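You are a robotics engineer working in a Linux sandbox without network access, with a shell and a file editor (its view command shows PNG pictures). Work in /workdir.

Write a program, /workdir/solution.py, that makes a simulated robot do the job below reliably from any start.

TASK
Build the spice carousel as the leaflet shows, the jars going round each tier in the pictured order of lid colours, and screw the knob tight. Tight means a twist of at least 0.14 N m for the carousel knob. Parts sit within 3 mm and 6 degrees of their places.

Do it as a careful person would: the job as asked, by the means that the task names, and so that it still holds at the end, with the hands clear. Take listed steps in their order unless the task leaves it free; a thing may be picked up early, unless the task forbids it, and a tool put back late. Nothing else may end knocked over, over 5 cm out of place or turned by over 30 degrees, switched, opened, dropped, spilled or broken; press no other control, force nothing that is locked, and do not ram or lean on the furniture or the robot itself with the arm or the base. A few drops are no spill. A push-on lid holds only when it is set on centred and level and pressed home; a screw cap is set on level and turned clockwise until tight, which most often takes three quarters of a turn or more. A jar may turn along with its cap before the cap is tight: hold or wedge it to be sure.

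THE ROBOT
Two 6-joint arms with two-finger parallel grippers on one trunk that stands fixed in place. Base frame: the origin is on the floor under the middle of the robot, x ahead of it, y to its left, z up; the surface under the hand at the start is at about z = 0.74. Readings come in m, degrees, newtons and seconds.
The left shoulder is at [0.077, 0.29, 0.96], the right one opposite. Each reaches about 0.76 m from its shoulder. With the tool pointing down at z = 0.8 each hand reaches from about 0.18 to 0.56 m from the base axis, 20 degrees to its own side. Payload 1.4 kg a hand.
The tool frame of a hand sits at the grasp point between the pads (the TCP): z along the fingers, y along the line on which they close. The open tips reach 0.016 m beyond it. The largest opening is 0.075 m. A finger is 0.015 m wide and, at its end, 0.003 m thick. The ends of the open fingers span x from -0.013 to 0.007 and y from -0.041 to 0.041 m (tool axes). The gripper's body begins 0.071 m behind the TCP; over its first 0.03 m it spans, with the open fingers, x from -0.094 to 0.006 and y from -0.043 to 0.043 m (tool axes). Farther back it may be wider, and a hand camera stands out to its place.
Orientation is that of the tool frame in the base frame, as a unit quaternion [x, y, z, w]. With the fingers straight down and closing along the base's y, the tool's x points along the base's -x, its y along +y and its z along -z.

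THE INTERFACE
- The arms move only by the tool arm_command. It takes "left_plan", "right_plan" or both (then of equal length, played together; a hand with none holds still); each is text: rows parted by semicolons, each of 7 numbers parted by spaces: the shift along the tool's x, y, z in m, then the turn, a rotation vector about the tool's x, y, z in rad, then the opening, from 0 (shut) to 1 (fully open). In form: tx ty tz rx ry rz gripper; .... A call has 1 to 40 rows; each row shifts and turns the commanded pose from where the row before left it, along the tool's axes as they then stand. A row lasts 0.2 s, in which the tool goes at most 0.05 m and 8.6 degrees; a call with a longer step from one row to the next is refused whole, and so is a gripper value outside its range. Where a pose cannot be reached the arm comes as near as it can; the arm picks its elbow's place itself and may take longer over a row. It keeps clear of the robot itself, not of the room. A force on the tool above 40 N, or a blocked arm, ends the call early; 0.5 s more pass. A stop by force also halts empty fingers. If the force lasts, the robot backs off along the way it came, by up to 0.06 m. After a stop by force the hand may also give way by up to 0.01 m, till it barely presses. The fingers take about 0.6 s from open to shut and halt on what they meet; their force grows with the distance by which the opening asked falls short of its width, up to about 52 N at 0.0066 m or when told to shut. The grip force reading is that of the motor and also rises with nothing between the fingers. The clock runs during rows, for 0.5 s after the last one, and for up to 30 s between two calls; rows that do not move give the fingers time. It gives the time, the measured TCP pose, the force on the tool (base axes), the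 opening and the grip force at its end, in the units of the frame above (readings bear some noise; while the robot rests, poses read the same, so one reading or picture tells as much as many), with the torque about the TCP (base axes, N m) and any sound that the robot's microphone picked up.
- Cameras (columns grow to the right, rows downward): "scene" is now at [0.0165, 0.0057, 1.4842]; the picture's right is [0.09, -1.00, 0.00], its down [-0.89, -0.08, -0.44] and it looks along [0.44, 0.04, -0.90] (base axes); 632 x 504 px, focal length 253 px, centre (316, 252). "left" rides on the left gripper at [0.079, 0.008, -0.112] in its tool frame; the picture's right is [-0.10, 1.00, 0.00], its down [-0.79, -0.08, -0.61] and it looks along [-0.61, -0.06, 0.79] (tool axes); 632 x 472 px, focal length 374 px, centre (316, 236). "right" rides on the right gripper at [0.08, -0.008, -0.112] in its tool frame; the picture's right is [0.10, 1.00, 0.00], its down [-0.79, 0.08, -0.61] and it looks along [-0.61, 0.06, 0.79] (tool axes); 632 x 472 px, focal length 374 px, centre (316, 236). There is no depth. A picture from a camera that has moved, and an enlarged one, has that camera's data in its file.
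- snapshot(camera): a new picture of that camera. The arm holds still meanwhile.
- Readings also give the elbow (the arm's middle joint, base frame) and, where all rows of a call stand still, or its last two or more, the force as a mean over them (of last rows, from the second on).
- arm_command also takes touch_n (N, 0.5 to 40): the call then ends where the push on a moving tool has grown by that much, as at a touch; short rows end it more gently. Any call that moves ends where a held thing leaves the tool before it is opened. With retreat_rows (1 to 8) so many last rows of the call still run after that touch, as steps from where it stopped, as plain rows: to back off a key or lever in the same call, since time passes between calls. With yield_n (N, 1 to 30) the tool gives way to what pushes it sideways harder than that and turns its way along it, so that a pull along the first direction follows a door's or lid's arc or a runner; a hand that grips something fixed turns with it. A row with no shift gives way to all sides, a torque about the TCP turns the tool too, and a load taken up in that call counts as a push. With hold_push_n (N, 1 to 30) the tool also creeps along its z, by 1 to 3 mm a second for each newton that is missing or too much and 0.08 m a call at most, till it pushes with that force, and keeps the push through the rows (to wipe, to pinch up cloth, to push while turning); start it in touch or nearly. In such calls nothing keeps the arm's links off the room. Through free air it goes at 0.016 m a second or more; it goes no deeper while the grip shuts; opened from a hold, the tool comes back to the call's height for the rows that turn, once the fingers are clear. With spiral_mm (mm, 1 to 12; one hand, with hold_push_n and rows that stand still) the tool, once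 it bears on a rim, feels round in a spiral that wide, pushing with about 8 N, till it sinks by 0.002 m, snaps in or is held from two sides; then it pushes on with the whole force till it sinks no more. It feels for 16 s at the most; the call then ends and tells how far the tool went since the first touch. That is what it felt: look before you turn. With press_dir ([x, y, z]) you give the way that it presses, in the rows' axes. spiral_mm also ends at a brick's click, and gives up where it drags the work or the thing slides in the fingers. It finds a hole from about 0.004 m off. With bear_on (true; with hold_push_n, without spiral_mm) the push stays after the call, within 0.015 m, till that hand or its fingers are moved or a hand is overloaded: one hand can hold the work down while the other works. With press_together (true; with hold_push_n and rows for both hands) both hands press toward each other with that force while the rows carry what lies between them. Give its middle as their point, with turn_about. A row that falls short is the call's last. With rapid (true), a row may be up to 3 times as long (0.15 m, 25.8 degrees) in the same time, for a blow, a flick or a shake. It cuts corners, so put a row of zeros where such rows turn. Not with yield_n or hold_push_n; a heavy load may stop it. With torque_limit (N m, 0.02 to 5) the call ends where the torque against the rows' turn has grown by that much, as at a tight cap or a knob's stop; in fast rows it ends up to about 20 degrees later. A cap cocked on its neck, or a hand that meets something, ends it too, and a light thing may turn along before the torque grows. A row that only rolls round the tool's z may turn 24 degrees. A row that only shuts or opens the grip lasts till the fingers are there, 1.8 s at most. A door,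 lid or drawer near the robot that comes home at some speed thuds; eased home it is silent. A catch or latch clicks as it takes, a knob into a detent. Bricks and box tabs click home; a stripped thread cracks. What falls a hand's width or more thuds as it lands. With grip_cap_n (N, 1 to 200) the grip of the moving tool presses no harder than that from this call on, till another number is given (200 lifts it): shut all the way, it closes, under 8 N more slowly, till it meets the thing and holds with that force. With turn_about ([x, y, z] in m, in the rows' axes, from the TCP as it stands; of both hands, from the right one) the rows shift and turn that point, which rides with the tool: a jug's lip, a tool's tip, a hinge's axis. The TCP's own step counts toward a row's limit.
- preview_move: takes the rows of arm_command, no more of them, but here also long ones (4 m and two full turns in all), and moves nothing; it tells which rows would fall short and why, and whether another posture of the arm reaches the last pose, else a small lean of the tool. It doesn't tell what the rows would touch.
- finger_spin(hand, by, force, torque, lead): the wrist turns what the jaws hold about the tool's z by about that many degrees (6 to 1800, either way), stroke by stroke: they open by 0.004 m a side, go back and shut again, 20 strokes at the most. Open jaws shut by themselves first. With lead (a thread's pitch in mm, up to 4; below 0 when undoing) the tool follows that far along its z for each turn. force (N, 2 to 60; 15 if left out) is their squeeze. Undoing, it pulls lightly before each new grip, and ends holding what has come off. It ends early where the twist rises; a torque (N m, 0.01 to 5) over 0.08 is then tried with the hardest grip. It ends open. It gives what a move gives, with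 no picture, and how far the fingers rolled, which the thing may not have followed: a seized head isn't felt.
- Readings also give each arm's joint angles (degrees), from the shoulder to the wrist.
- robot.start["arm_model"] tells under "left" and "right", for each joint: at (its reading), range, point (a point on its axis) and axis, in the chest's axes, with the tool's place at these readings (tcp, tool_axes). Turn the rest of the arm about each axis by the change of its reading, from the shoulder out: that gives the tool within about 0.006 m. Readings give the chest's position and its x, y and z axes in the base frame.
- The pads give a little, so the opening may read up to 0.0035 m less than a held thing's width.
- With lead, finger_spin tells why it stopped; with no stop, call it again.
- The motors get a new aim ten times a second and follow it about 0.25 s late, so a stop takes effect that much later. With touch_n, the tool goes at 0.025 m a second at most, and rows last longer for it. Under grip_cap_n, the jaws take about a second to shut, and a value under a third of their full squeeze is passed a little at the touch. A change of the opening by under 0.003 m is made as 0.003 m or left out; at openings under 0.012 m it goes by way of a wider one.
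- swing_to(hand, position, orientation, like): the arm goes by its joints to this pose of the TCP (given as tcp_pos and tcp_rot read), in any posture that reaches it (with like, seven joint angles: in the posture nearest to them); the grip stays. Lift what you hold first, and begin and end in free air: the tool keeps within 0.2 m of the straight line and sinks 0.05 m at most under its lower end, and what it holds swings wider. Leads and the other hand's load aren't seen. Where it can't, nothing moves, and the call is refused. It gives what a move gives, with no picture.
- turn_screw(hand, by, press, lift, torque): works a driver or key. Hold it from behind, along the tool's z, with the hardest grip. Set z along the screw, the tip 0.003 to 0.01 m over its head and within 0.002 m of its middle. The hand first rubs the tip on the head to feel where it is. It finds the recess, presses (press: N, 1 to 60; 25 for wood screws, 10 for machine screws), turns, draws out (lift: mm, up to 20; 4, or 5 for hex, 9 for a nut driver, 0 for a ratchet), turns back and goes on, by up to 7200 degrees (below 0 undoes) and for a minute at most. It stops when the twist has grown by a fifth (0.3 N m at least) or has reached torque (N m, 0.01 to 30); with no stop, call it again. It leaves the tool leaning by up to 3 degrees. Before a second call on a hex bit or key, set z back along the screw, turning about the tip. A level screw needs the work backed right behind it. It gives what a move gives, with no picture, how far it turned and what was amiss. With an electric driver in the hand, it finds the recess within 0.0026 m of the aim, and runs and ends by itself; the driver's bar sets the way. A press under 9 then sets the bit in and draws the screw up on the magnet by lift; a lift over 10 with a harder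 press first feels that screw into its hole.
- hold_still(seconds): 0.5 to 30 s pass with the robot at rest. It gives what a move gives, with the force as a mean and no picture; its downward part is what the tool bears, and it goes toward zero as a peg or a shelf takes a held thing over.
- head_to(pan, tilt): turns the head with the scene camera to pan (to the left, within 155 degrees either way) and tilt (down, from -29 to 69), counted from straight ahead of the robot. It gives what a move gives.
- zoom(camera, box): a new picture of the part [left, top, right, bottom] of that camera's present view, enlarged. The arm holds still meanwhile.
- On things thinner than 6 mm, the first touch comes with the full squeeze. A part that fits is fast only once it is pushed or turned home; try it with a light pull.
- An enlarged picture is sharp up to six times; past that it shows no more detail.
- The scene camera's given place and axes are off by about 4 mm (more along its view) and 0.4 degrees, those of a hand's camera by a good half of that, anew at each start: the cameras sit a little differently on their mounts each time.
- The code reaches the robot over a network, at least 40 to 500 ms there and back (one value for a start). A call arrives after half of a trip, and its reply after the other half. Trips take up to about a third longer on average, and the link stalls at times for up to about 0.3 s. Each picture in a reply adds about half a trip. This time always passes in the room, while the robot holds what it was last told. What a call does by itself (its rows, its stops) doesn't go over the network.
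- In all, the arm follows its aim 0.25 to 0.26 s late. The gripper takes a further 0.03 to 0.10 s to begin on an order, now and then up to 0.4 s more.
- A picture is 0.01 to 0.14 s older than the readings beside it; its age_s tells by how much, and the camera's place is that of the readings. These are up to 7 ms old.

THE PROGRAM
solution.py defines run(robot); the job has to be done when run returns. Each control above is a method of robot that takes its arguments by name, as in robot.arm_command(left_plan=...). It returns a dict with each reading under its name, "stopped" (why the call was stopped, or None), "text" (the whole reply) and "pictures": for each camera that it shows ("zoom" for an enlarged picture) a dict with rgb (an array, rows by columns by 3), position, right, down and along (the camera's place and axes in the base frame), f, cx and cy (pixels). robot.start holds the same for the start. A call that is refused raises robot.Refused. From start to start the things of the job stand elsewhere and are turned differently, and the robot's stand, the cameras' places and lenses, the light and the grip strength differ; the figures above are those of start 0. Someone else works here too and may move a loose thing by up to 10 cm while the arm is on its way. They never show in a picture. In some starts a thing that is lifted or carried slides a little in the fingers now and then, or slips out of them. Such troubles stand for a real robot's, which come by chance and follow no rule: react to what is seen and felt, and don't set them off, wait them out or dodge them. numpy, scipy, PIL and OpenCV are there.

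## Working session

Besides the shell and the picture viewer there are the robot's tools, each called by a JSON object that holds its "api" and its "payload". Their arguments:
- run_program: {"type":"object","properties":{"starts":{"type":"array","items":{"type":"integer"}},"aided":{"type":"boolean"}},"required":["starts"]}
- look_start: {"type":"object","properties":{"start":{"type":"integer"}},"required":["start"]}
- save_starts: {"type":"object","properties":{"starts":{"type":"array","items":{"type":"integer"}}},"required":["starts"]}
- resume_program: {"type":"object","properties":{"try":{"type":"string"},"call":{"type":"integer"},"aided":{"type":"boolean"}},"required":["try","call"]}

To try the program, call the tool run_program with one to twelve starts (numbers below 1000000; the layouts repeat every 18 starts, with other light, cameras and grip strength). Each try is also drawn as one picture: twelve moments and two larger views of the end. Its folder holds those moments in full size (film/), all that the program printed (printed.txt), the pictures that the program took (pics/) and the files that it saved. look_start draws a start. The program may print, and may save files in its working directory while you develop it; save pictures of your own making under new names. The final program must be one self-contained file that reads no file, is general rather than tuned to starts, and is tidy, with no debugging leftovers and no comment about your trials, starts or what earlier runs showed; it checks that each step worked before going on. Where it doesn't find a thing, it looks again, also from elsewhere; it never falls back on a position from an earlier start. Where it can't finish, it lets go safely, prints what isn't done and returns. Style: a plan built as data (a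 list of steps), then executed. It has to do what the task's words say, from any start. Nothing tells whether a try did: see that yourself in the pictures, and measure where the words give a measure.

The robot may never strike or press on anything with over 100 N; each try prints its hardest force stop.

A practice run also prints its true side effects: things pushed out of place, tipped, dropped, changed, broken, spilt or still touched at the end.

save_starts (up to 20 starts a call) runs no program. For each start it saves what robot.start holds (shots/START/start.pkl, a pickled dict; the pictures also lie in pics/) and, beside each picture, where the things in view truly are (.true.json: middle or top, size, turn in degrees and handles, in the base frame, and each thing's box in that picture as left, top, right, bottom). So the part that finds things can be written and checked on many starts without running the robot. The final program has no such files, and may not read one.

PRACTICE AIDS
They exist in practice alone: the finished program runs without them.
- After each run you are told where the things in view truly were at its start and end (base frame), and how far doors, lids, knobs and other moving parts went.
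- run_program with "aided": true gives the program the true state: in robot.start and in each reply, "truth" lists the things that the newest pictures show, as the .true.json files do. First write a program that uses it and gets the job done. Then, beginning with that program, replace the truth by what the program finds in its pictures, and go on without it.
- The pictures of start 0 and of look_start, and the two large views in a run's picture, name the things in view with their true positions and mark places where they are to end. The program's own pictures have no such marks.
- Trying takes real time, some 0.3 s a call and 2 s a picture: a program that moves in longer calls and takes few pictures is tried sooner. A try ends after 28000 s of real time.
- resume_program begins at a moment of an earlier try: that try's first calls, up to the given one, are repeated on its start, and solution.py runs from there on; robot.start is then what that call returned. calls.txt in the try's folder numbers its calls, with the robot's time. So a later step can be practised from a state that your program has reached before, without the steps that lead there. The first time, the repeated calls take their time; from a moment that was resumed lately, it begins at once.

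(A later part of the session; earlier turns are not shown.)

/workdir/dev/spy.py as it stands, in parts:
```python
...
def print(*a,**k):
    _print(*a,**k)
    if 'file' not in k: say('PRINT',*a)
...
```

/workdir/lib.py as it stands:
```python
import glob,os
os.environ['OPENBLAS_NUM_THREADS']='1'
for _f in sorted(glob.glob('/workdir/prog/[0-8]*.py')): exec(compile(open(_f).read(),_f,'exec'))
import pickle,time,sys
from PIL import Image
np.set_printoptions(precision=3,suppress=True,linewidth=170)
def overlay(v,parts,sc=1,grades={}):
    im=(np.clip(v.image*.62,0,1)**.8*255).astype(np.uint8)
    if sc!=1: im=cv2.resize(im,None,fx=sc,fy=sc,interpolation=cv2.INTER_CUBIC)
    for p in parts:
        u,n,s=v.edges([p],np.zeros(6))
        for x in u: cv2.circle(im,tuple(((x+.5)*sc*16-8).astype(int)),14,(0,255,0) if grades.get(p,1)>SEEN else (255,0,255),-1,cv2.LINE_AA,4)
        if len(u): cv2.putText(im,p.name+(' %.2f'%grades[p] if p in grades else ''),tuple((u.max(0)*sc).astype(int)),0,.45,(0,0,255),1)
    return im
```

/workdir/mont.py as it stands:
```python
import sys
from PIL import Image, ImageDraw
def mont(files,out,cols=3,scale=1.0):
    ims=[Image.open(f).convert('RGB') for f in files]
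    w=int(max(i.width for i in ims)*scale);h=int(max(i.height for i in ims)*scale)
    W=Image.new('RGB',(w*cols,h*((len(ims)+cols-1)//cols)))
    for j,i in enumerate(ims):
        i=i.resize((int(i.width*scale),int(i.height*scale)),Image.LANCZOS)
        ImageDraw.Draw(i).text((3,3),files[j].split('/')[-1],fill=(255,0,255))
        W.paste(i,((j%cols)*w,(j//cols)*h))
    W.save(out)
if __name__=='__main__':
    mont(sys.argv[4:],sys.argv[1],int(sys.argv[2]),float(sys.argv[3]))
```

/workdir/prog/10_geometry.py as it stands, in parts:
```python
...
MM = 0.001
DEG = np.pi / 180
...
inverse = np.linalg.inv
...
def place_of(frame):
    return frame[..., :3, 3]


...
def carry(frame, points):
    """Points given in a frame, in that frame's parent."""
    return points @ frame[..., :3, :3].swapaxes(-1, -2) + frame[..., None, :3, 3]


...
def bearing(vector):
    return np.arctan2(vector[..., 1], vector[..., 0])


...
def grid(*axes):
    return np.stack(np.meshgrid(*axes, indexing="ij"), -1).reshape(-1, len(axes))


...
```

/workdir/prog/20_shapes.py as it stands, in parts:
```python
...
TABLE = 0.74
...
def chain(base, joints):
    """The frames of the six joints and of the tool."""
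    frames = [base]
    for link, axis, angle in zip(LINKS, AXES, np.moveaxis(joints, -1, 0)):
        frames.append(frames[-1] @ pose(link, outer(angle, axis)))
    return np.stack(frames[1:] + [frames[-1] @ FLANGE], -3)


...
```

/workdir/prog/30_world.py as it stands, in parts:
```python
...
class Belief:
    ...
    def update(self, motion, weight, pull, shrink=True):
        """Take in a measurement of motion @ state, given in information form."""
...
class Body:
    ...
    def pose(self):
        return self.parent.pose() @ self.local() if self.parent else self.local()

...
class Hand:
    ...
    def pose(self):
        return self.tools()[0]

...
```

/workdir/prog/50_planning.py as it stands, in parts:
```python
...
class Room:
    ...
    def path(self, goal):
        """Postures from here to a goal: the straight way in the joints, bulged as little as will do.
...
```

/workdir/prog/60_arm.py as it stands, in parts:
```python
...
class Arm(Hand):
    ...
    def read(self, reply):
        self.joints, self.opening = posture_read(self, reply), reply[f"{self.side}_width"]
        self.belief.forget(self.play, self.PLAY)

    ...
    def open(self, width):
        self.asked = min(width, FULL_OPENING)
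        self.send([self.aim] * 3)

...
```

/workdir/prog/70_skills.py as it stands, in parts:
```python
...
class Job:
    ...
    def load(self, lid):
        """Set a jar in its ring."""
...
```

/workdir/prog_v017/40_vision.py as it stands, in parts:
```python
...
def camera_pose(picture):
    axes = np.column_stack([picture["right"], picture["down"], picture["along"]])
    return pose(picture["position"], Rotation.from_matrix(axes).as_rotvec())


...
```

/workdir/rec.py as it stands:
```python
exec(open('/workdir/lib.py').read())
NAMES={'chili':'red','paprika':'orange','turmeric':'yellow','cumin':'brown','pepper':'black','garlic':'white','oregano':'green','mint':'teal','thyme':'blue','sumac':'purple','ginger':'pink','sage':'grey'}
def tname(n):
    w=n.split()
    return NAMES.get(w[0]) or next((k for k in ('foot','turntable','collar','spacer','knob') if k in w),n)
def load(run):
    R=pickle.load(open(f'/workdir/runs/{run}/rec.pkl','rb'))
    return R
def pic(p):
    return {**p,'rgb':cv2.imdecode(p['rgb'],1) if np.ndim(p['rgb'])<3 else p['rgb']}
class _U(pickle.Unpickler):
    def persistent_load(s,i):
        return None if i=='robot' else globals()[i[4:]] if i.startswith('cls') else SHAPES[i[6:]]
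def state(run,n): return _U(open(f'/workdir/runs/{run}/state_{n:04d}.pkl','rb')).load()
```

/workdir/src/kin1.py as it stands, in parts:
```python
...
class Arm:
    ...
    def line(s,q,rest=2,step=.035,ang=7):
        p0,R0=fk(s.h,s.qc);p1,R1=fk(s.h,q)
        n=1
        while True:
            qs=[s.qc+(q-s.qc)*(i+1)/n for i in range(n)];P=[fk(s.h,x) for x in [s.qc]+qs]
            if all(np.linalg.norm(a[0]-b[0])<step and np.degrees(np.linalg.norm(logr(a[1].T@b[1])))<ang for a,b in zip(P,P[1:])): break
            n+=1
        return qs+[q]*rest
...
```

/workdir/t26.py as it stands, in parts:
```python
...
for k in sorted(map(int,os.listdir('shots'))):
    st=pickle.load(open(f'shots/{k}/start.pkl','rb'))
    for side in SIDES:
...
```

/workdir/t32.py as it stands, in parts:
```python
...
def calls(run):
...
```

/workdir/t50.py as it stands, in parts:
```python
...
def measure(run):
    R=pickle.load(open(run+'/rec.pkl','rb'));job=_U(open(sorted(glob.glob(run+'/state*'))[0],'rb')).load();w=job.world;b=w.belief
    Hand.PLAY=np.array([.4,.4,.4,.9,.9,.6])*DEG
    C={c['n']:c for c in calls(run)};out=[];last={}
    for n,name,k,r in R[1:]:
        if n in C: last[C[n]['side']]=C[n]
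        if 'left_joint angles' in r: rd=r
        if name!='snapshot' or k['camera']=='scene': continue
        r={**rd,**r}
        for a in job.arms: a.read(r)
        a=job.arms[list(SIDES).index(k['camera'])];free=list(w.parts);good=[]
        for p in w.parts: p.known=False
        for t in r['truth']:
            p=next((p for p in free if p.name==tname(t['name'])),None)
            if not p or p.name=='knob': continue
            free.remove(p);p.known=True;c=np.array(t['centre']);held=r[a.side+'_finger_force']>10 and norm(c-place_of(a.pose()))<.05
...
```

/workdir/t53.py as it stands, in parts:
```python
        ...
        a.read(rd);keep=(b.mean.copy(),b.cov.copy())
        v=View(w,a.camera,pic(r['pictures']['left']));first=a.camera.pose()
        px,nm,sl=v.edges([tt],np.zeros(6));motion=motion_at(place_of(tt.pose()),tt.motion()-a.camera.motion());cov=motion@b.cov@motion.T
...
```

View /tmp/m.png

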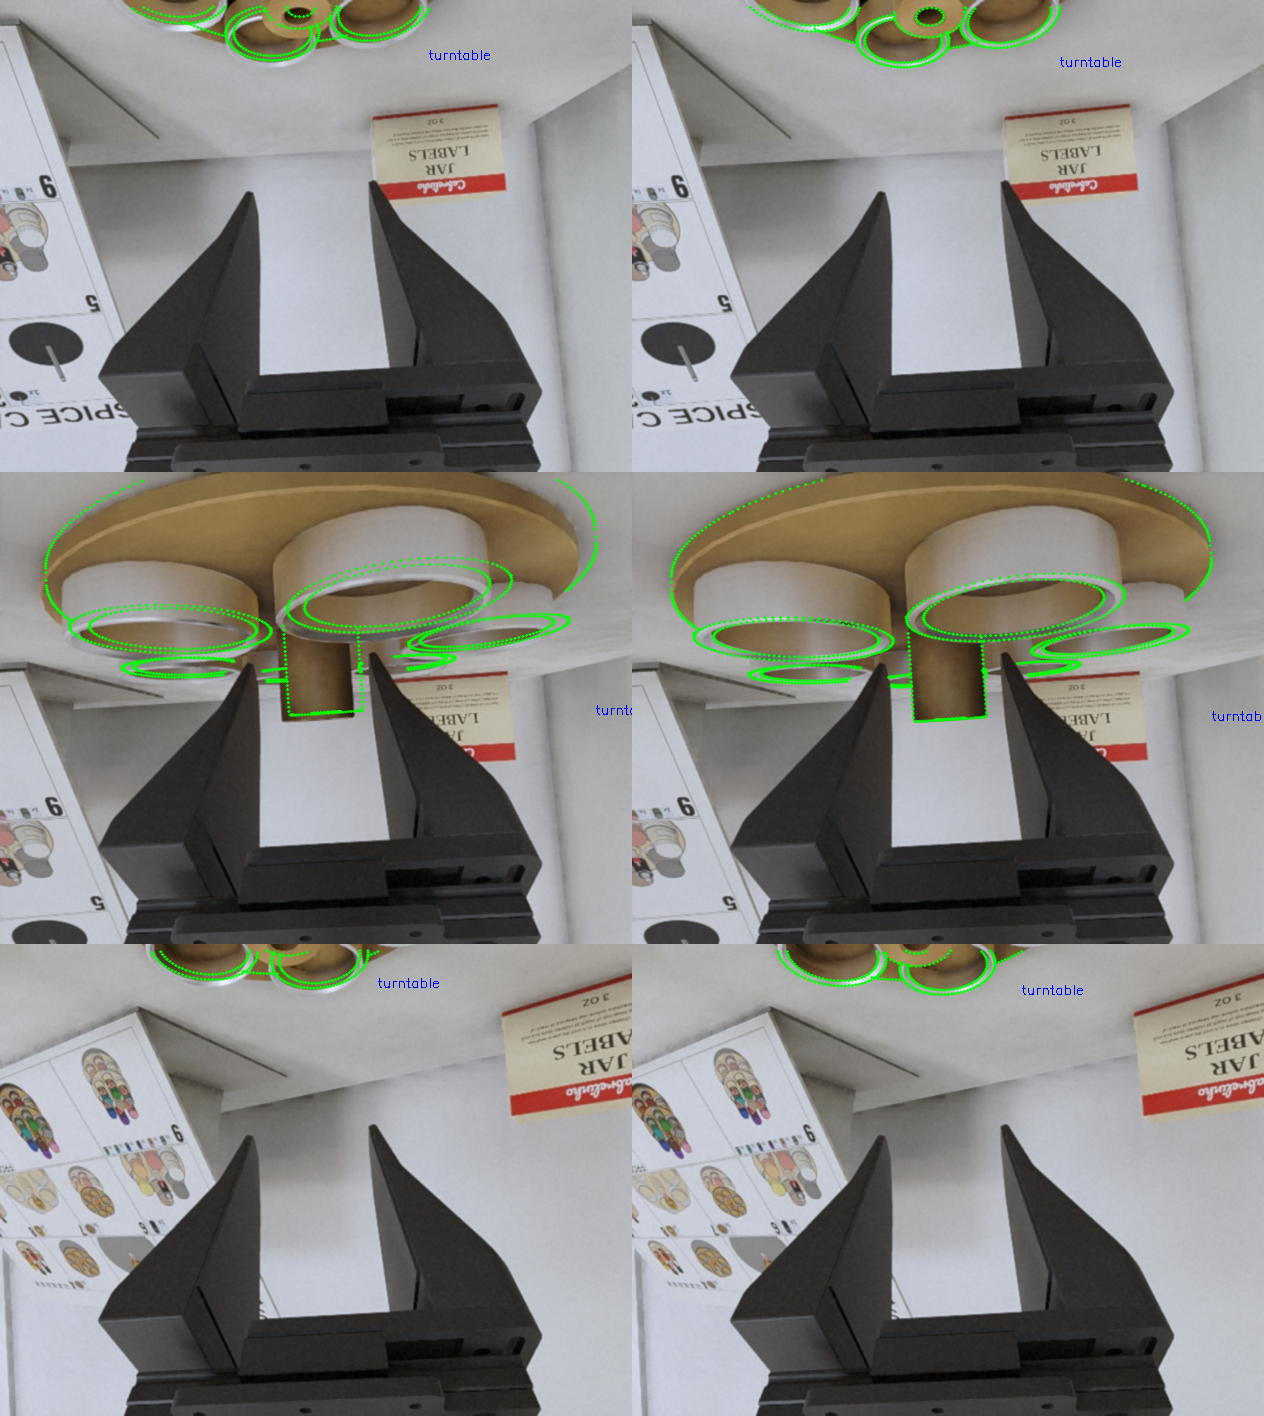

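```bash
cd /workdir; python - <<'EOF'
exec(open('t32.py').read().split("if __name__")[0])
R=load('022_start13')
r=[x for x in R if x[0]==154][0];print(r[3]['text'][:900])
c=[c for c in calls('runs/022_start13') if c['n']==154][0]
for i in range(20,31): print(i+1,(c['aims'][i]/DEG).round(1),(place_of(chain(c['base'],c['aims'][i])[6])/MM).round())
print(c['q1']/DEG)
EOF
sed -n 436,462p runs/022_start13/dev.txt | grep -v "^#.*arm_command\|swing_to" | cut -c1-230
```

```text
time_s: 308.7
left_tcp_pos: [0.1793, 0.4858, 1.0124]
left_tcp_rot: [-0.458, 0.889, -0.007, -0.004]
left_wrist_force: [-0.2, -1.4, -0.6]
left_torque: [-0.01, 0.05, -0.04]
left_width: 0.0469
left_finger_force: 0.0
left_joint angles: [-57.1, -0.5, 0.0, 97.9, 83.5, 89.5, -2.6]
left_elbow: [0.07, 0.3149, 1.2238]
right_tcp_pos: [0.1238, -0.4987, 1.0371]
right_tcp_rot: [0.588, 0.806, -0.042, 0.058]
right_wrist_force: [0.2, 1.1, -0.3]
right_torque: [-0.01, -0.02, -0.01]
right_width: 0.0359
right_finger_force: 0.0
right_joint angles: [-72.1, -10.2, 0.0, 99.8, 82.1, 90.0, 0.0]
right_elbow: [0.0519, -0.2738, 1.2199]
left joints allow a turn about the tool's z of: [120.0, -130.0]
the left forearm leant on something, up to 34 N
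chest position: [-0.0, -0.0001, 0.9601]
chest axes: [[1.0, 0.0001, 0.0], [-0.0001, 1.0, 0.0], [0.0, 0.0, 1.0]]
head pan, tilt: [-0.1, 59.9]
stops so far: 1
stopped in row 25 (
21 [48.6  5.   5.  -7.1 -1.1 -3.4] [ 218.  479. 1002.]
22 [54.2  1.4  7.1 -6.1 -0.3 -2.2] [ 190.  482. 1009.]
23 [59.4 -2.   8.9 -5.4  0.4 -1.1] [ 166.  483. 1015.]
24 [64.2 -5.1 10.3 -5.4  0.9 -0.2] [ 146.  484. 1020.]
25 [68.2 -7.8 11.2 -6.7  1.1  0.5] [ 133.  489. 1024.]
26 [71.  -9.7 11.4 -7.2 -0.4  0.8] [ 127.  490. 1029.]
27 [ 72.2 -10.7   9.   -8.3  -0.6   0.8] [ 127.  502. 1042.]
28 [ 72.5 -10.9   8.8  -8.7  -0.7   0.8] [ 127.  504. 1044.]
29 [ 72.5 -10.9   8.8  -8.7  -0.7   0.8] [ 127.  504. 1044.]
30 [ 72.5 -10.9   8.8  -8.7  -0.7   0.8] [ 127.  504. 1044.]
31 [ 72.  -10.1   9.8  -8.    0.    0. ] [ 125.  499. 1037.]
[57.123 -0.517  7.888 -6.528 -0.475 -2.608]
      belief-truth foot [ 2.15 -2.58  0.12] tilt 0.0/0 [0.539, -0.075, 0.834] 6.0 red [-0.26 -2.36 -0.03] tilt 0.0/0 [0.371, 0.074, 0.774] -168.0
#255 view scene: turntable 0.93 knob 0.89 pink 0.94 red 0.94 spacer 1.00 orange 0.90 foot 1.00 teal 0.94 | missing []
      belief-truth foot [ 0.71 -1.35  0.14] tilt 0.0/0 [0.539, -0.075, 0.834] 6.0 red [-0.02 -1.92 -0.03] tilt 0.0/0 [0.371, 0.074, 0.774] -168.0
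      follow left q [-31.91  20.92  43.11 -99.98 -11.92 -16.15] err [ 0.07  0.08  0.03 -0.15  0.01  0.06] mm [ 0.36  0.3  -0.36] fric [0.98 0.91 0.95 0.66 0.97 0.94]
#257 view left: turntable 0.86 red 0.92 turntable 0.78 pink 0.84 orange 0.67 spacer 0.87 knob 0.87 brown 0.98 foot 0.99 teal 0.97 green 0.86 purple 0.85 grey 0.97 | missing []
      belief-truth foot [ 0.88 -1.39  0.15] tilt 0.0/0 [0.539, -0.075, 0.834] 6.0 red [-0.09 -1.81 -0.02] tilt 0.0/0 [0.371, 0.074, 0.774] -168.0
      follow left q [-31.79   7.79  35.09 -78.99 -12.02 -16.47] err [ 0.03  0.02  0.14 -0.28 -0.04 -0.14] mm [ 0.3   0.05 -0.4 ] fric [0.98 0.91 0.97 0.69 0.97 0.94]
#260 view left: turntable 0.86 turntable 0.95 red 0.97 pink 0.86 teal 0.99 knob 0.97 grey 0.94 blue 1.00 white 0.66 foot 0.94 | missing []
      belief-truth foot [ 0.93 -1.43  0.17] tilt 0.0/0 [0.539, -0.075, 0.834] 6.0 red [-1.43 -1.11  0.48] tilt 0.8/0 [0.373, 0.074, 0.86] -168.0
   bring cost 0.89 tilt 39 head -70 lift 90 to [505.41 -31.01 775.85]
      follow left q [-31.26  46.16 -33.31 -43.69 -23.39 -34.08] err [ 0.01 -0.44  0.29 -0.32  0.2  -0.08] mm [0.79 0.31 2.75] fric [0.98 0.95 1.   0.74 1.   0.92]
#263 view left: turntable 0.91 red 0.95 turntable 0.84 blue 0.92 teal 0.92 orange 0.94 black 0.90 brown 0.96 white 0.61 collar 0.99 green 0.98 grey 0.83 | missing []
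      belief-truth foot [ 0.82 -1.4   0.17] tilt 0.0/0 [0.539, -0.075, 0.834] 6.0 red [-0.88 -0.28  1.16] tilt 0.5/1 [0.507, -0.03, 0.902] 172.0
      follow left q [-31.35  49.28 -21.88 -57.99 -23.83 -33.67] err [-0.1   0.01 -0.32  0.26 -0.07  0.  ] mm [-0.27 -1.27  1.44] fric [0.98 0.95 1.04 0.77 1.   0.92]
#265 view left: turntable 0.79 turntable 0.86 red 0.92 white 0.64 teal 0.86 blue 0.82 orange 0.51 black 0.69 collar 0.93 foot 0.81 | missing []
      belief-truth foot [ 0.79 -1.38  0.17] tilt 0.0/0 [0.539, -0.075, 0.834] 6.0 red [-0.82  0.53  0.89] tilt 0.2/0 [0.506, -0.032, 0.828] 172.0
      settle left err [-0.08 -1.08 -0.76  0.21 -0.19  0.1 ] mm [ 3.46 -3.91 14.56] bias [0. 0. 0. 0. 0. 0.]
PRINT load red: the red jar did not go into its ring
```

```bash
cd /workdir; sed -n 505,552p runs/022_start1/dev.txt | grep -v "swing_to" | cut -c1-230
```

```text
#272 648.7s arm_command {'left_plan': 16} F[-0.4, 0.1, -0.6] T[-0.02, -0.02, -0.03] w26.9 g31 
      follow left q [-46.73  31.71 -25.82 -19.42  -1.53  -4.51] err [-0.04 -0.16  0.28 -0.18 -0.13 -0.17] mm [-0.6  -0.18 -0.12] fric [0.97 1.05 0.98 1.03 1.09 0.83]
#274 view left: turntable 0.98 collar 0.97 knob 0.89 blue 1.00 grey 0.90 green 0.94 foot 0.88 | missing []
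      belief-truth foot [0.27 1.85 0.08] tilt 0.0/0 [0.348, -0.007, 0.834] -93.0 collar [0.22 1.41 0.21] tilt 0.2/2 [0.348, -0.007, 0.958] -62.0
#275 652.3s arm_command {'left_plan': 6} F[1.1, -0.6, -0.4] T[-0.03, -0.02, -0.01] w26.9 g32 
      follow left q [-46.68  31.06 -20.48 -24.23  -1.45  -4.31] err [-0.04 -0.03  0.13 -0.16  0.16 -0.07] mm [ 0.3   0.07 -0.34] fric [0.97 1.05 0.98 1.03 1.09 0.83]
#276 view left: turntable 0.97 collar 0.89 blue 1.00 knob 0.83 green 0.99 grey 0.94 | missing []
      belief-truth foot [0.2  1.86 0.07] tilt 0.0/0 [0.348, -0.007, 0.834] -93.0 collar [0.07 1.45 0.4 ] tilt 0.8/2 [0.348, -0.007, 0.939] -62.0
#277 view scene: turntable 0.95 turntable 0.91 green 0.95 collar 1.00 white 0.76 | missing []
      belief-truth foot [0.2  1.95 0.07] tilt 0.0/0 [0.348, -0.007, 0.834] -93.0 collar [-0.07  1.71  0.58] tilt 0.8/2 [0.348, -0.007, 0.939] -62.0
#278 659.4s arm_command {'left_plan': 25, 'rapid': True} F[-0.8, 1.1, -1.8] T[0.02, -0.01, -0.01] w26.9 g31 
      settle left err [ 0.1   0.08  0.22 -0.01  0.01  0.02] mm [-0.07  1.2  -1.57] bias [0. 0. 0. 0. 0. 0.]
#279 661.6s arm_command {'left_plan': 7} F[-1.7, 1.5, -0.9] T[0.0, -0.07, -0.01] w26.9 g31 
      follow left q [-46.69  30.37 -11.83 -33.04  -1.61  -4.16] err [ 0.01  0.07 -0.06 -0.02 -0.1   0.02] mm [ 0.05 -0.39 -0.2 ] fric [0.97 1.05 0.98 1.03 1.09 0.83]
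#280 663.1s arm_command {'left_plan': 3} F[-0.7, 1.4, -1.2] T[0.0, 0.03, 0.01] w35.7 g0 
#281 665.7s arm_command {'left_plan': 9} F[-0.1, 0.6, -1.4] T[0.02, 0.03, 0.0] w35.7 g0 
      follow left q [-46.55  30.84 -24.41 -20.74  -1.62  -4.32] err [ 0.03  0.32 -0.48  0.38  0.   -0.06] mm [ 0.37 -0.   -0.11] fric [0.97 1.05 0.91 0.97 1.09 0.83]
#282 view left: turntable 0.96 collar 0.91 knob 0.88 blue 1.00 green 0.90 grey 0.87 | missing []
      belief-truth foot [0.43 1.92 0.08] tilt 0.0/0 [0.348, -0.007, 0.834] -93.0 collar [-0.57  2.01  0.57] tilt 0.0/0 [0.349, -0.007, 0.906] -61.0
=== state at call 282 ('thread', 'knob') t=666 cpu=89
   choice knob right cost 1.22 tilt -24 head -61 lift 90 slant 1 at [ 194.42 -224.81  751.79]
#283 680.0s arm_command {'left_plan': 28} F[0.0, 0.3, 0.1] T[-0.03, 0.04, 0.0] w35.7 g0 
      follow left q [72.07 -9.97  9.92 -7.6  -0.01 -0.04] err [ 0.07  0.03 -0.08  0.4  -0.01 -0.04] mm [-0.68 -1.22  0.32] fric [0.95 1.05 0.93 0.91 1.09 0.84]
#285 685.1s arm_command {'right_plan': 17} F[-1.3, 0.1, -0.4] T[0.03, 0.0, 0.02] w38.9 g0 
      follow right q [ -4.32  21.01  32.49 -26.1   11.59 -53.51] err [-0.06  0.07  0.29 -0.1   0.06  0.13] mm [-1.58  0.04 -0.69] fric [1.14 1.05 0.87 0.94 0.99 1.13]
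#287 view right: knob 0.90 green 0.77 blue 0.90 grey 0.71 | missing []
      belief-truth foot [0.44 2.04 0.09] tilt 0.0/0 [0.348, -0.007, 0.834] -93.0
#288 view scene: turntable 0.97 turntable 0.95 blue 0.94 green 0.92 knob 0.99 grey 0.88 | missing []
      belief-truth foot [0.23 2.03 0.08] tilt 0.0/0 [0.348, -0.007, 0.834] -93.0
#289 691.1s arm_command {'right_plan': 15} F[0.9, 0.0, -0.5] T[-0.04, 0.04, 0.02] w38.9 g0 
      follow right q [ -0.7   29.9   50.18 -53.7   15.02 -59.57] err [-0.1   0.39 -0.95  0.91  0.01  0.22] mm [ 2.6  -0.31  0.88] fric [1.17 1.   1.   1.07 0.99 1.17]
#290 view right: knob 0.95 blue 0.69 | missing []
      belief-truth foot [0.22 1.96 0.09] tilt 0.0/0 [0.348, -0.007, 0.834] -93.0
#291 694.3s arm_command {'right_plan': 5, 'grip_cap_n': 30} F[1.8, -1.5, 1.7] T[0.02, 0.01, 0.02] w18.7 g30 
#292 696.3s arm_command {'right_plan': 14} F[-0.8, 1.1, -1.6] T[0.03, -0.07, -0.08] w0.0 g0 {'stopped': 'stopped in row 6 (right hand): the held thing left the tool; the commanded pose is now the measured one', 'stopped in row 6 (
PRINT thread knob: the right arm was stopped: stopped in row 6 (right hand): the held thing left the tool; the commanded pose is now the measured one
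#294 699.0s arm_command {'right_plan': 5, 'grip_cap_n': 30} F[0.4, 1.3, -0.2] T[0.02, 0.01, 0.02] w0.0 g0 
#295 701.8s arm_command {'right_plan': 10} F[1.1, 0.6, -0.8] T[-0.01, 0.03, -0.01] w0.0 g0 
      follow right q [ -6.33  20.93  34.47 -25.94  12.87 -54.33] err [ 0.09  0.1   0.1   0.15  0.02 -0.09] mm [-1.28  0.5   0.  ] fric [1.17 1.   1.02 1.05 0.99 1.17]
#296 706.0s arm_command {'right_plan': 17} F[0.7, -0.7, 0.5] T[0.01, 0.02, -0.06] w0.0 g0 
      follow right q [-71.99  -9.91   9.61  -7.57  -0.1    0.01] err [ 0.01  0.09 -0.39  0.43 -0.1   0.01] mm [-0.38  0.36  1.38] fric [1.18 1.01 0.97 0.98 0.97 1.16]
#305 view scene: turntable 0.97 turntable 0.93 grey 0.94 pink 0.97 purple 0.98 teal 0.95 green 0.92 blue 0.92 collar 0.95 foot 0.84 | missing ['knob']
      belief-truth foot [0.14 1.99 0.08] tilt 0.0/0 [0.348, -0.007, 0.834] -93.0
```

```bash
cd /workdir; ls runs/022_start13/film; grep -l "leant" runs/*/calls.txt runs/*/printed.txt runs/*/dev.txt 2>/dev/null | head; python - <<'EOF'
exec(open('rec.py').read())
import re
for f in sorted(glob.glob('runs/0[12][0-9]_*/rec.pkl')):
    try: R=pickle.load(open(f,'rb'))
    except Exception as e: continue
    for n,name,k,r in R:
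        for l in r.get('text','').split('\n'):
            if 'leant' in l or 'struck' in l or 'bump' in l: print(f,n,name,l,r.get('left_joint angles'),r.get('right_joint angles'))
EOF
python mont.py /tmp/m.png 2 1 runs/022_start13/film/$(ls runs/022_start13/film | sed -n 3p) runs/022_start13/pics/$(ls runs/022_start13/pics | grep scene.png | head -1)
```

```text
00_0s.png
01_49s.png
02_107s.png
03_160s.png
04_239s.png
05_389s.png
06_536s.png
07_841s.png
08_989s.png
09_1159s.png
10_1438s.png
11_1636s.png
runs/022_start13/rec.pkl 154 arm_command the left forearm leant on something, up to 34 N [-57.1, -0.5, 0.0, 97.9, 83.5, 89.5, -2.6] [-72.1, -10.2, 0.0, 99.8, 82.1, 90.0, 0.0]
```

View /tmp/m.png

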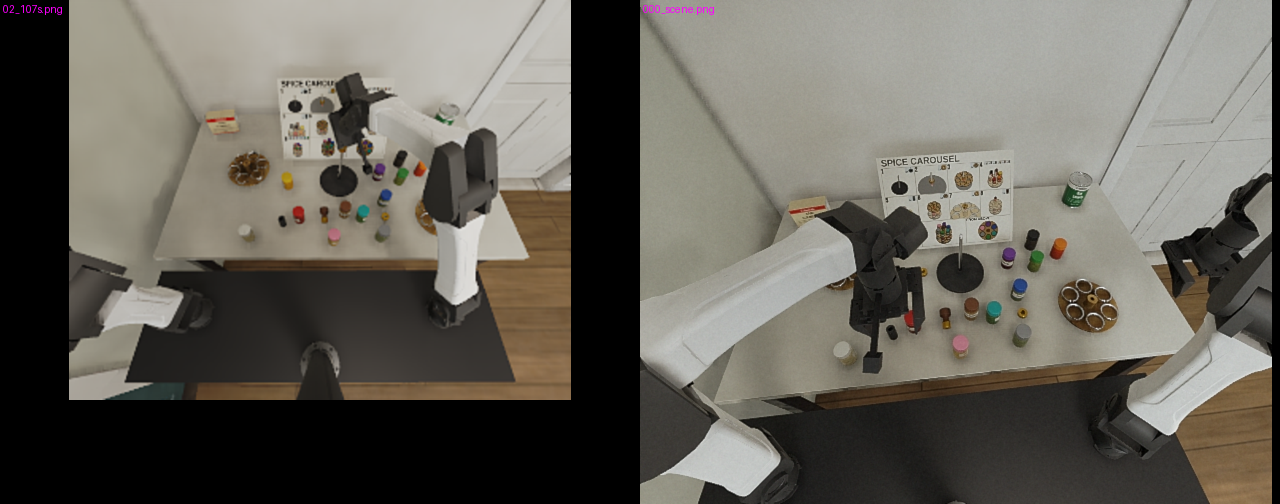

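```bash
cd /workdir; ls shots; python - <<'EOF'
exec(open('rec.py').read())
ims=[]
for k in range(18):
    s=pickle.load(open(f'shots/{k}/start.pkl','rb'));p=s['pictures']['scene'];im=np.array(p['rgb']).copy();F=camera_pose(p)
    def pr(P): 
        l=(np.array(P)-F[:3,3])@F[:3,:3];return tuple((np.array([p['cx'],p['cy']])+p['f']*l[:2]/l[2]).astype(int).tolist())
    for y,c in ((.55,(255,0,0)),(.65,(0,0,255))):
        for sg in (1,-1): cv2.line(im,pr((.2,sg*y,.74)),pr((.85,sg*y,.74)),c,1,cv2.LINE_AA)
    cv2.putText(im,str(k),(10,90),0,1,(255,0,255),2);ims.append(cv2.resize(im[60:420],None,fx=.75,fy=.75,interpolation=cv2.INTER_AREA))
ims+=[0*ims[0]]*2
cv2.imwrite('/tmp/m.png',np.vstack([np.hstack(ims[i:i+4]) for i in range(0,20,4)])[...,::-1])
EOF
```

```text
0
1
10
11
12
13
14
15
16
17
2
25
27
3
4
43
45
5
6
7
8
9
```

View /tmp/m.png

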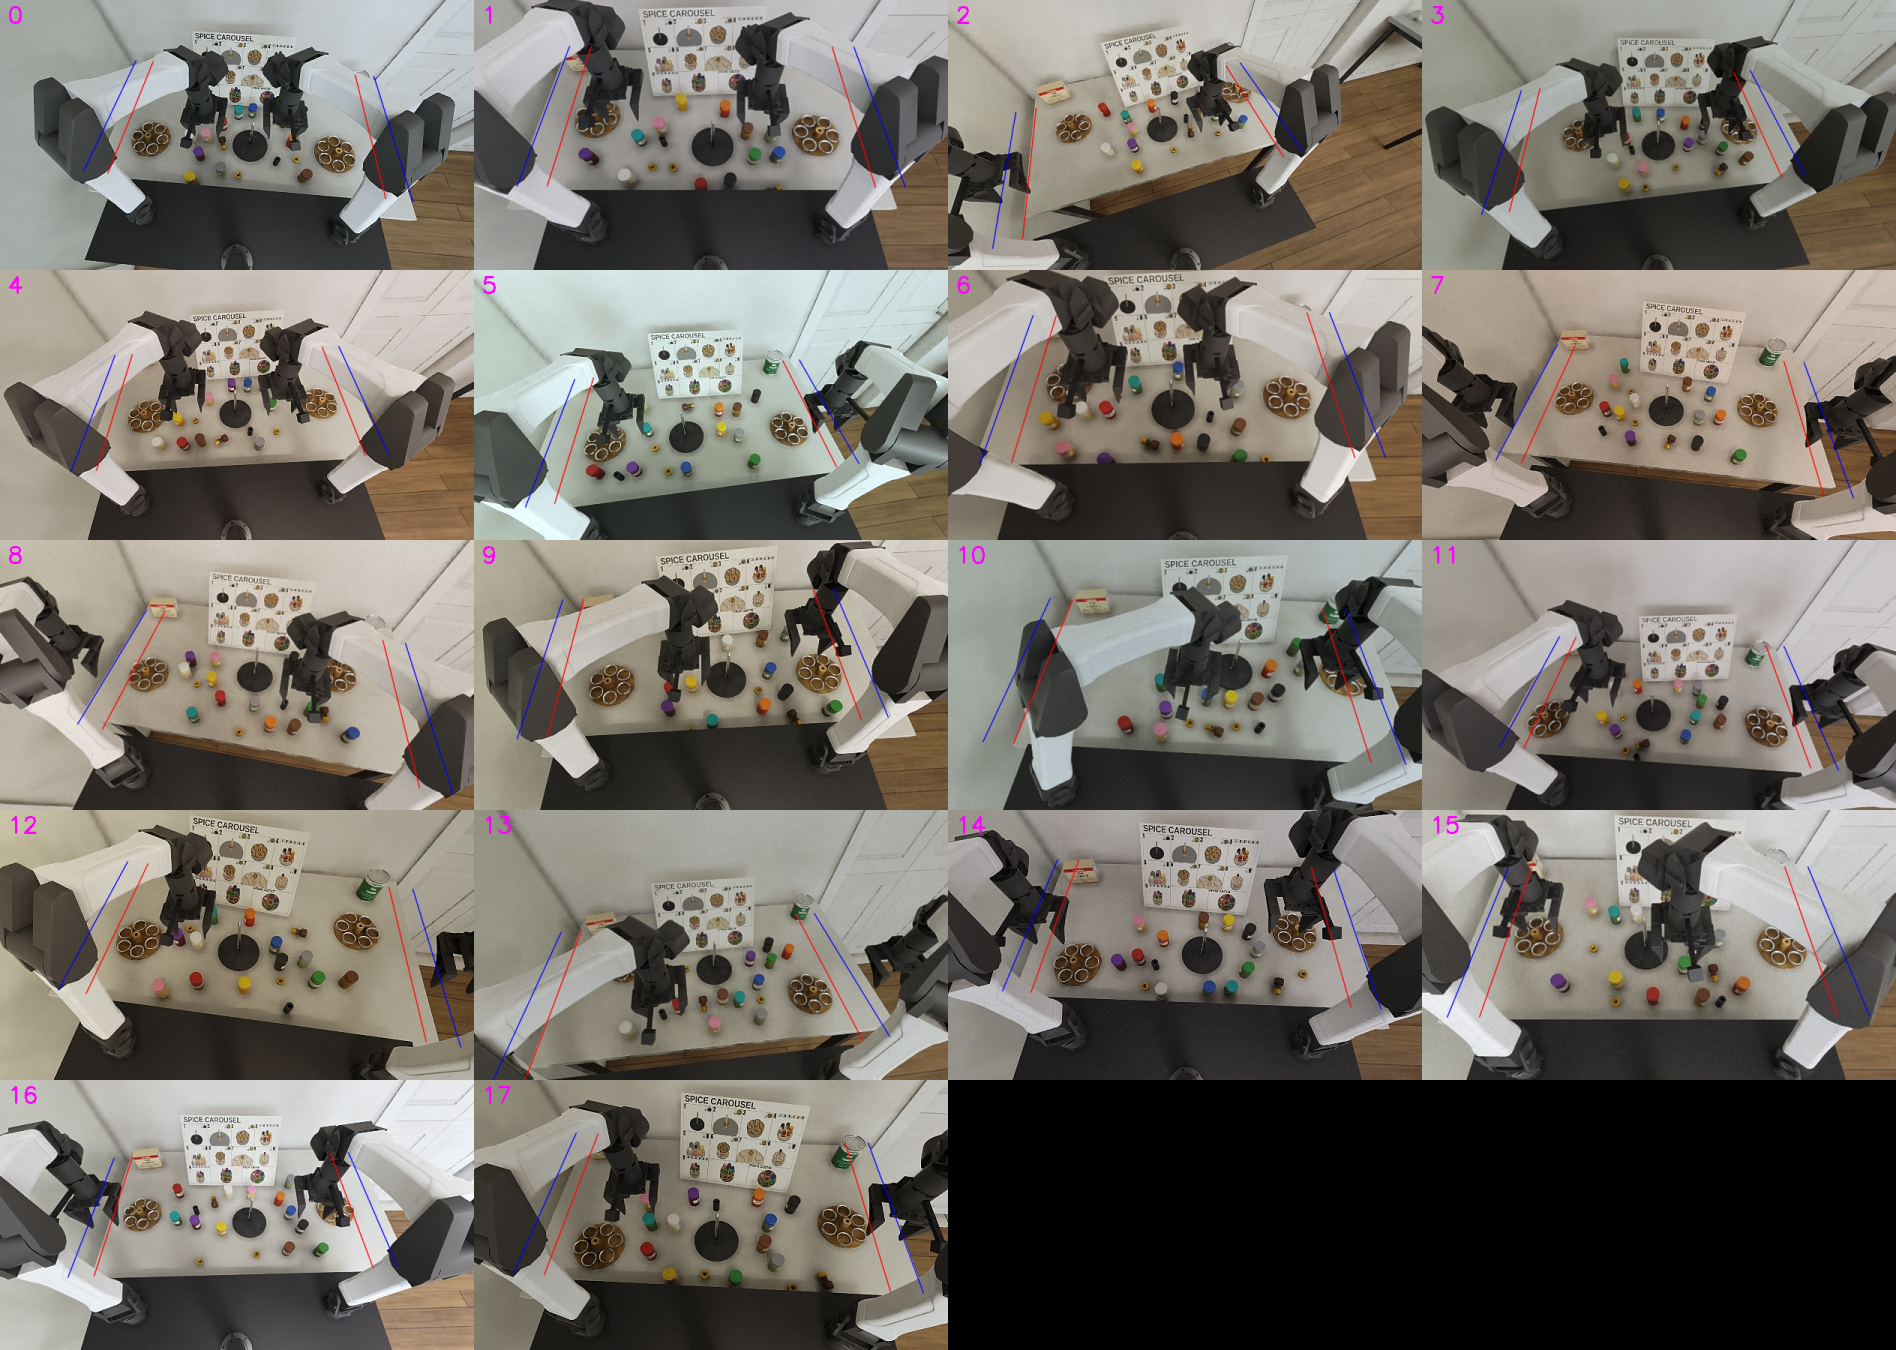

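```bash
cd /workdir; cat t43.py; cat t17.py | head -50; python - <<'EOF'
import json,glob
print(open(glob.glob('/workdir/shots/13/pics/*scene*.true.json')[0]).read()[:700])
import collections
c=collections.Counter()
for k in range(18):
    for f in glob.glob(f'/workdir/shots/{k}/pics/*.true.json'):
        T=json.load(open(f));T=T['things'] if isinstance(T,dict) else T
        c.update(t['name'] for t in T)
print(c)
EOF
```

```text
exec(open('rec.py').read())
L={}
for k in range(18):
    f=sorted(glob.glob(f'runs/01[56]_start{k}/state*')) or sorted(glob.glob(f'runs/01[234]_start{k}/state*'))[:1]
    if not f: print('none',k);continue
    job=_U(open(f[-1],'rb')).load();w=job.world
    L[k]=dict(parts=[(p.name,p.pose()) for p in w.parts],leaflet=w.leaflet[0].planes)
    if any(p.parent for p in w.parts): print(k,'has parents')
pickle.dump(L,open('layouts.pkl','wb'))
ims=[]
for k,l in L.items():
    s=330;im=np.full((int(.72*s),int(1.3*s),3),235,np.uint8);px=lambda p:(int((.65-p[1])*s),int((.84-p[0])*s))
    g=grid(np.arange(.13,.84,.004),np.arange(-.64,.64,.004),(TABLE+.002,))
    for p in g[(Block(l['leaflet']).distance(g)<0)|(g[:,0]<.164)]: cv2.circle(im,px(p),1,(170,170,170),-1)
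    for n,T in l['parts']:
        sh=SHAPES['jar' if n in LIDS else n];c=tuple(int(min(255,190*x)) for x in COLOURS[n][0])
        if n=='knob': cv2.line(im,px(place_of(T)),px(place_of(T)+.045*T[:3,2]),(200,150,0),5);cv2.circle(im,px(place_of(T)+.045*T[:3,2]),6,c,-1)
        else: cv2.circle(im,px(place_of(T)),int(sh.radius*s),c,-1)
    cv2.putText(im,str(k),(3,15),0,.5,(0,0,0));ims.append(np.pad(im,((1,1),(1,1),(0,0))))
while len(ims)%4: ims.append(0*ims[0])
Image.fromarray(np.vstack([np.hstack(ims[i:i+4]) for i in range(0,len(ims),4)])).save('pics/l.png')
exec(open('rec.py').read())
L=pickle.load(open('layouts.pkl','rb'))
class FakeRobot: Refused=KeyError;start=pickle.load(open('shots/0/start.pkl','rb'))
def make(k,seed=0):
    job=Job(FakeRobot);w=job.world;R=w.random=np.random.default_rng(seed*100+k);w.leaflet=[Block(L[k]['leaflet'])]
    F=[T for n,T in L[k]['parts']];names=[n for n,T in L[k]['parts']]
    lay=[carry(T,SHAPES['knob'].middle)[0]*(1,1,0)+TABLE*Z if n=='knob' else place_of(T) for n,T in zip(names,F)]
    small=[i for i,n in enumerate(names) if n not in('foot','turntable')]
    for _ in range(999):
        perm=dict(zip(small,R.permutation(small) if seed>=100 else small))
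        for i,(p,n) in enumerate(zip(w.parts,names)):
            assert p.name==n
            turn=R.uniform(0,7) if seed>=100 else bearing(F[i][:,2] if n=='knob' else F[i][:,0])
            p.attach(None,pose(lay[perm.get(i,i)],turn*Z)@(p.shape.lying() if n=='knob' else pose()),ON_TABLE);p.known=True
        kn=job.part('knob')
        if seed<100 or w.rods(but=[kn]).distance(kn.rods().skin()).min()>.015: break
    for a in job.arms:
        a.joints=a.parked
        if seed: w.belief.mean[a.offsets]=R.normal(0,a.OFFSETS*(.4,.4,.4,1,.8,1));w.belief.mean[a.stand[:2]]=R.normal(0,.005,2)+(4.5*MM*w.belief.mean[a.offsets[3]]/DEG,0)
    places=np.array(lay)
    job.spots=grid(np.arange(0.26, places[:, 0].max(), 0.03),np.arange(places[:, 1].min(), places[:, 1].max(), 0.03), (TABLE,))
    return job
LOG=[]
def go(a,goal):
    t=time.time();path=Room(a.world,a,max(a.opening,a.asked),a.load).path(goal);a.joints=goal
    if time.time()-t>3: LOG.append('path %.0fs'%(time.time()-t))
Arm.travel=go
def _follow(a,path,*x,**k):
    if k.get('torque_limit'):
        kn=S['job'].stack[-1];LOG.append('%s stroke %d slack %.0f tilt %.0f'%(a.side[0],len(path)*10-10,slack(path).min()/DEG,np.arcsin(-a.pose()[2,0])/DEG)) if not S.get('t') and (len(path)<13 or slack(path).min()<8*DEG) else 0
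        S['t']=1;kn.rest=pose(.172*Z);raise Tight()
    a.joints=path[-1]
Arm.follow=_follow
Arm.settle=lambda a,tool,*x,**k:setattr(a,'joints',a.posture(tool))
def _open(a,w): a.asked=a.opening=w
Arm.open=_open
def _close(j,a,p,w): a.asked=0;a.opening=w
Job.close_on=_close
Arm.shut=lambda *a:0
Job.look=lambda j,a,seek=False:{p:1 for p in j.world.parts}
Job.close_up=lambda *a:None
Job.survey=lambda *a:{}
World.check=lambda w,*a:{p:1 for p in w.parts}
S={};_t=Job.take
def tk(j,p,a,st):
    if st.cost>float(os.environ.get('TH',2.2)) or p.name!=S['name']: LOG.append('%s %s %.1f t%.0f h%.0f l%.0f'%(p.name,a.side[0],st.cost,np.arcsin(-st.tool[2,0])/DEG,heading_of(st.tool)/DEG,st.lift/MM))
    _t(j,p,a,st)
Job.take=tk
_p=Job.put_down
def pd(j,a,*x):
{"time_s": 0.0, "things": [{"name": "carousel foot", "centre": [0.539, -0.075, 0.834], "size": [0.152, 0.152, 0.187], "yaw": 6.0, "tilt": 0, "foot_top_z": [0.74, 0.927], "box": [296, 233, 344, 293]}, {"name": "jar turntable", "centre": [0.598, 0.292, 0.76], "size": [0.17, 0.17, 0.04], "yaw": 137.0, "tilt": 0, "foot_top_z": [0.74, 0.78], "box": [185, 273, 217, 291]}, {"name": "brass collar", "centre": [0.378, -0.237, 0.746], "size": [0.028, 0.027, 0.012], "yaw": -40.0, "tilt": 0, "foot_top_z": [0.74, 0.752], "box": [377, 308, 388, 319]}, {"name": "jar turntable", "centre": [0.385, -0.436, 0.76], "size": [0.17, 0.17, 0.04], "yaw": -96.0, "tilt": 0, "foot_top_z": [0.74, 0.78], "box": [418, 279,
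Counter({'jar turntable': 108, 'brass collar': 108, 'carousel foot': 54, 'spacer tube': 54, 'chili jar': 54, 'paprika jar': 54, 'turmeric jar': 54, 'cumin jar': 54, 'pepper jar': 54, 'garlic jar': 54, 'oregano jar': 54, 'mint jar': 54, 'thyme jar': 54, 'sumac jar': 54})
```

```bash
cd /workdir; cat > t54.py <<'EOF'
exec(open('rec.py').read())
L=pickle.load(open('layouts.pkl','rb'));ims=[]
for k,l in L.items():
    d=sorted(glob.glob(f'runs/01[56]_start{k}/dev.txt')) or sorted(glob.glob(f'runs/01[234]_start{k}/dev.txt'))
    line=[x for x in open(d[-1]) if x.startswith('leaflet')][0]
    run=os.path.dirname(d[-1]);R=pickle.load(open(run+'/rec.pkl','rb'))
    # leaflet frame from planes
    P=l['leaflet'];i=np.argmax(P[:,1]);j=np.argmin(P[:,1]);ny=P[i,:3];hd=bearing(ny)-np.pi/2;cy=(P[j,3]-P[i,3])/2
    nx=np.cross(ny,Z);kx=np.argmin(P[:,:3]@nx+.5*(P[:,2]<0)+5*(abs(P[:,2])>.9));cx=(-P[kx,3]-P[kx,2]*TABLE)/(P[kx,:3]@nx)
    F=pose(cx*nx+cy*ny+TABLE*Z,hd*Z)
    pts=np.array([place_of(T) for n,T in l['parts']]);loc=carry(inverse(F),pts);rb=inverse(F)
    print(k,'leaflet',(place_of(F)[:2]/MM).round(),round(hd/DEG),'robot y in table %.0f'%(rb[1,3]/MM),'foot',(loc[0,:2]/MM).round(),'tt',[(p[:2]/MM).round().tolist() for (n,T),p in zip(l['parts'],pts) if n=='turntable'],'small y max %.0f'%max(p[1]/MM for (n,T),p in zip(l['parts'],pts) if n!='turntable'))
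    p=[r for r in R if r[1]=='snapshot' and r[2]['camera']=='scene'][0][3]['pictures']['scene'];p=pic(p);C=camera_pose(p)
    g=carry(F,grid(np.arange(.35,-.65,-.004),np.arange(.75,-.75,-.004),(0,)));lo=(g-C[:3,3])@C[:3,:3];u=(np.array([p['cx'],p['cy']])-.5+p['f']*lo[:,:2]/lo[:,2:]).reshape(250,375,2).astype(np.float32)
    im=cv2.remap(p['rgb'],u,None,cv2.INTER_LINEAR)
    for y in (.6,-.6): cv2.line(im,(round((.75-y)/.004),0),(round((.75-y)/.004),60),(255,0,0),1)
    cv2.line(im,(0,round(.35/.004)),(20,round(.35/.004)),(255,0,0),1)
    cv2.putText(im,str(k),(170,20),0,.6,(255,0,255),2);ims.append(im)
ims+=[0*ims[0]]*2
cv2.imwrite('/tmp/m.png',np.vstack([np.hstack(ims[i:i+5]) for i in range(0,20,5)])[...,::-1])
EOF
python t54.py
```

```text
Traceback (most recent call last):
  File "/workdir/t54.py", line 5, in <module>
    line=[x for x in open(d[-1]) if x.startswith('leaflet')][0]
         ~~~~~~~~~~~~~~~~~~~~~~~~~~~~~~~~~~~~~~~~~~~~~~~~~~~^^^
IndexError: list index out of range
```

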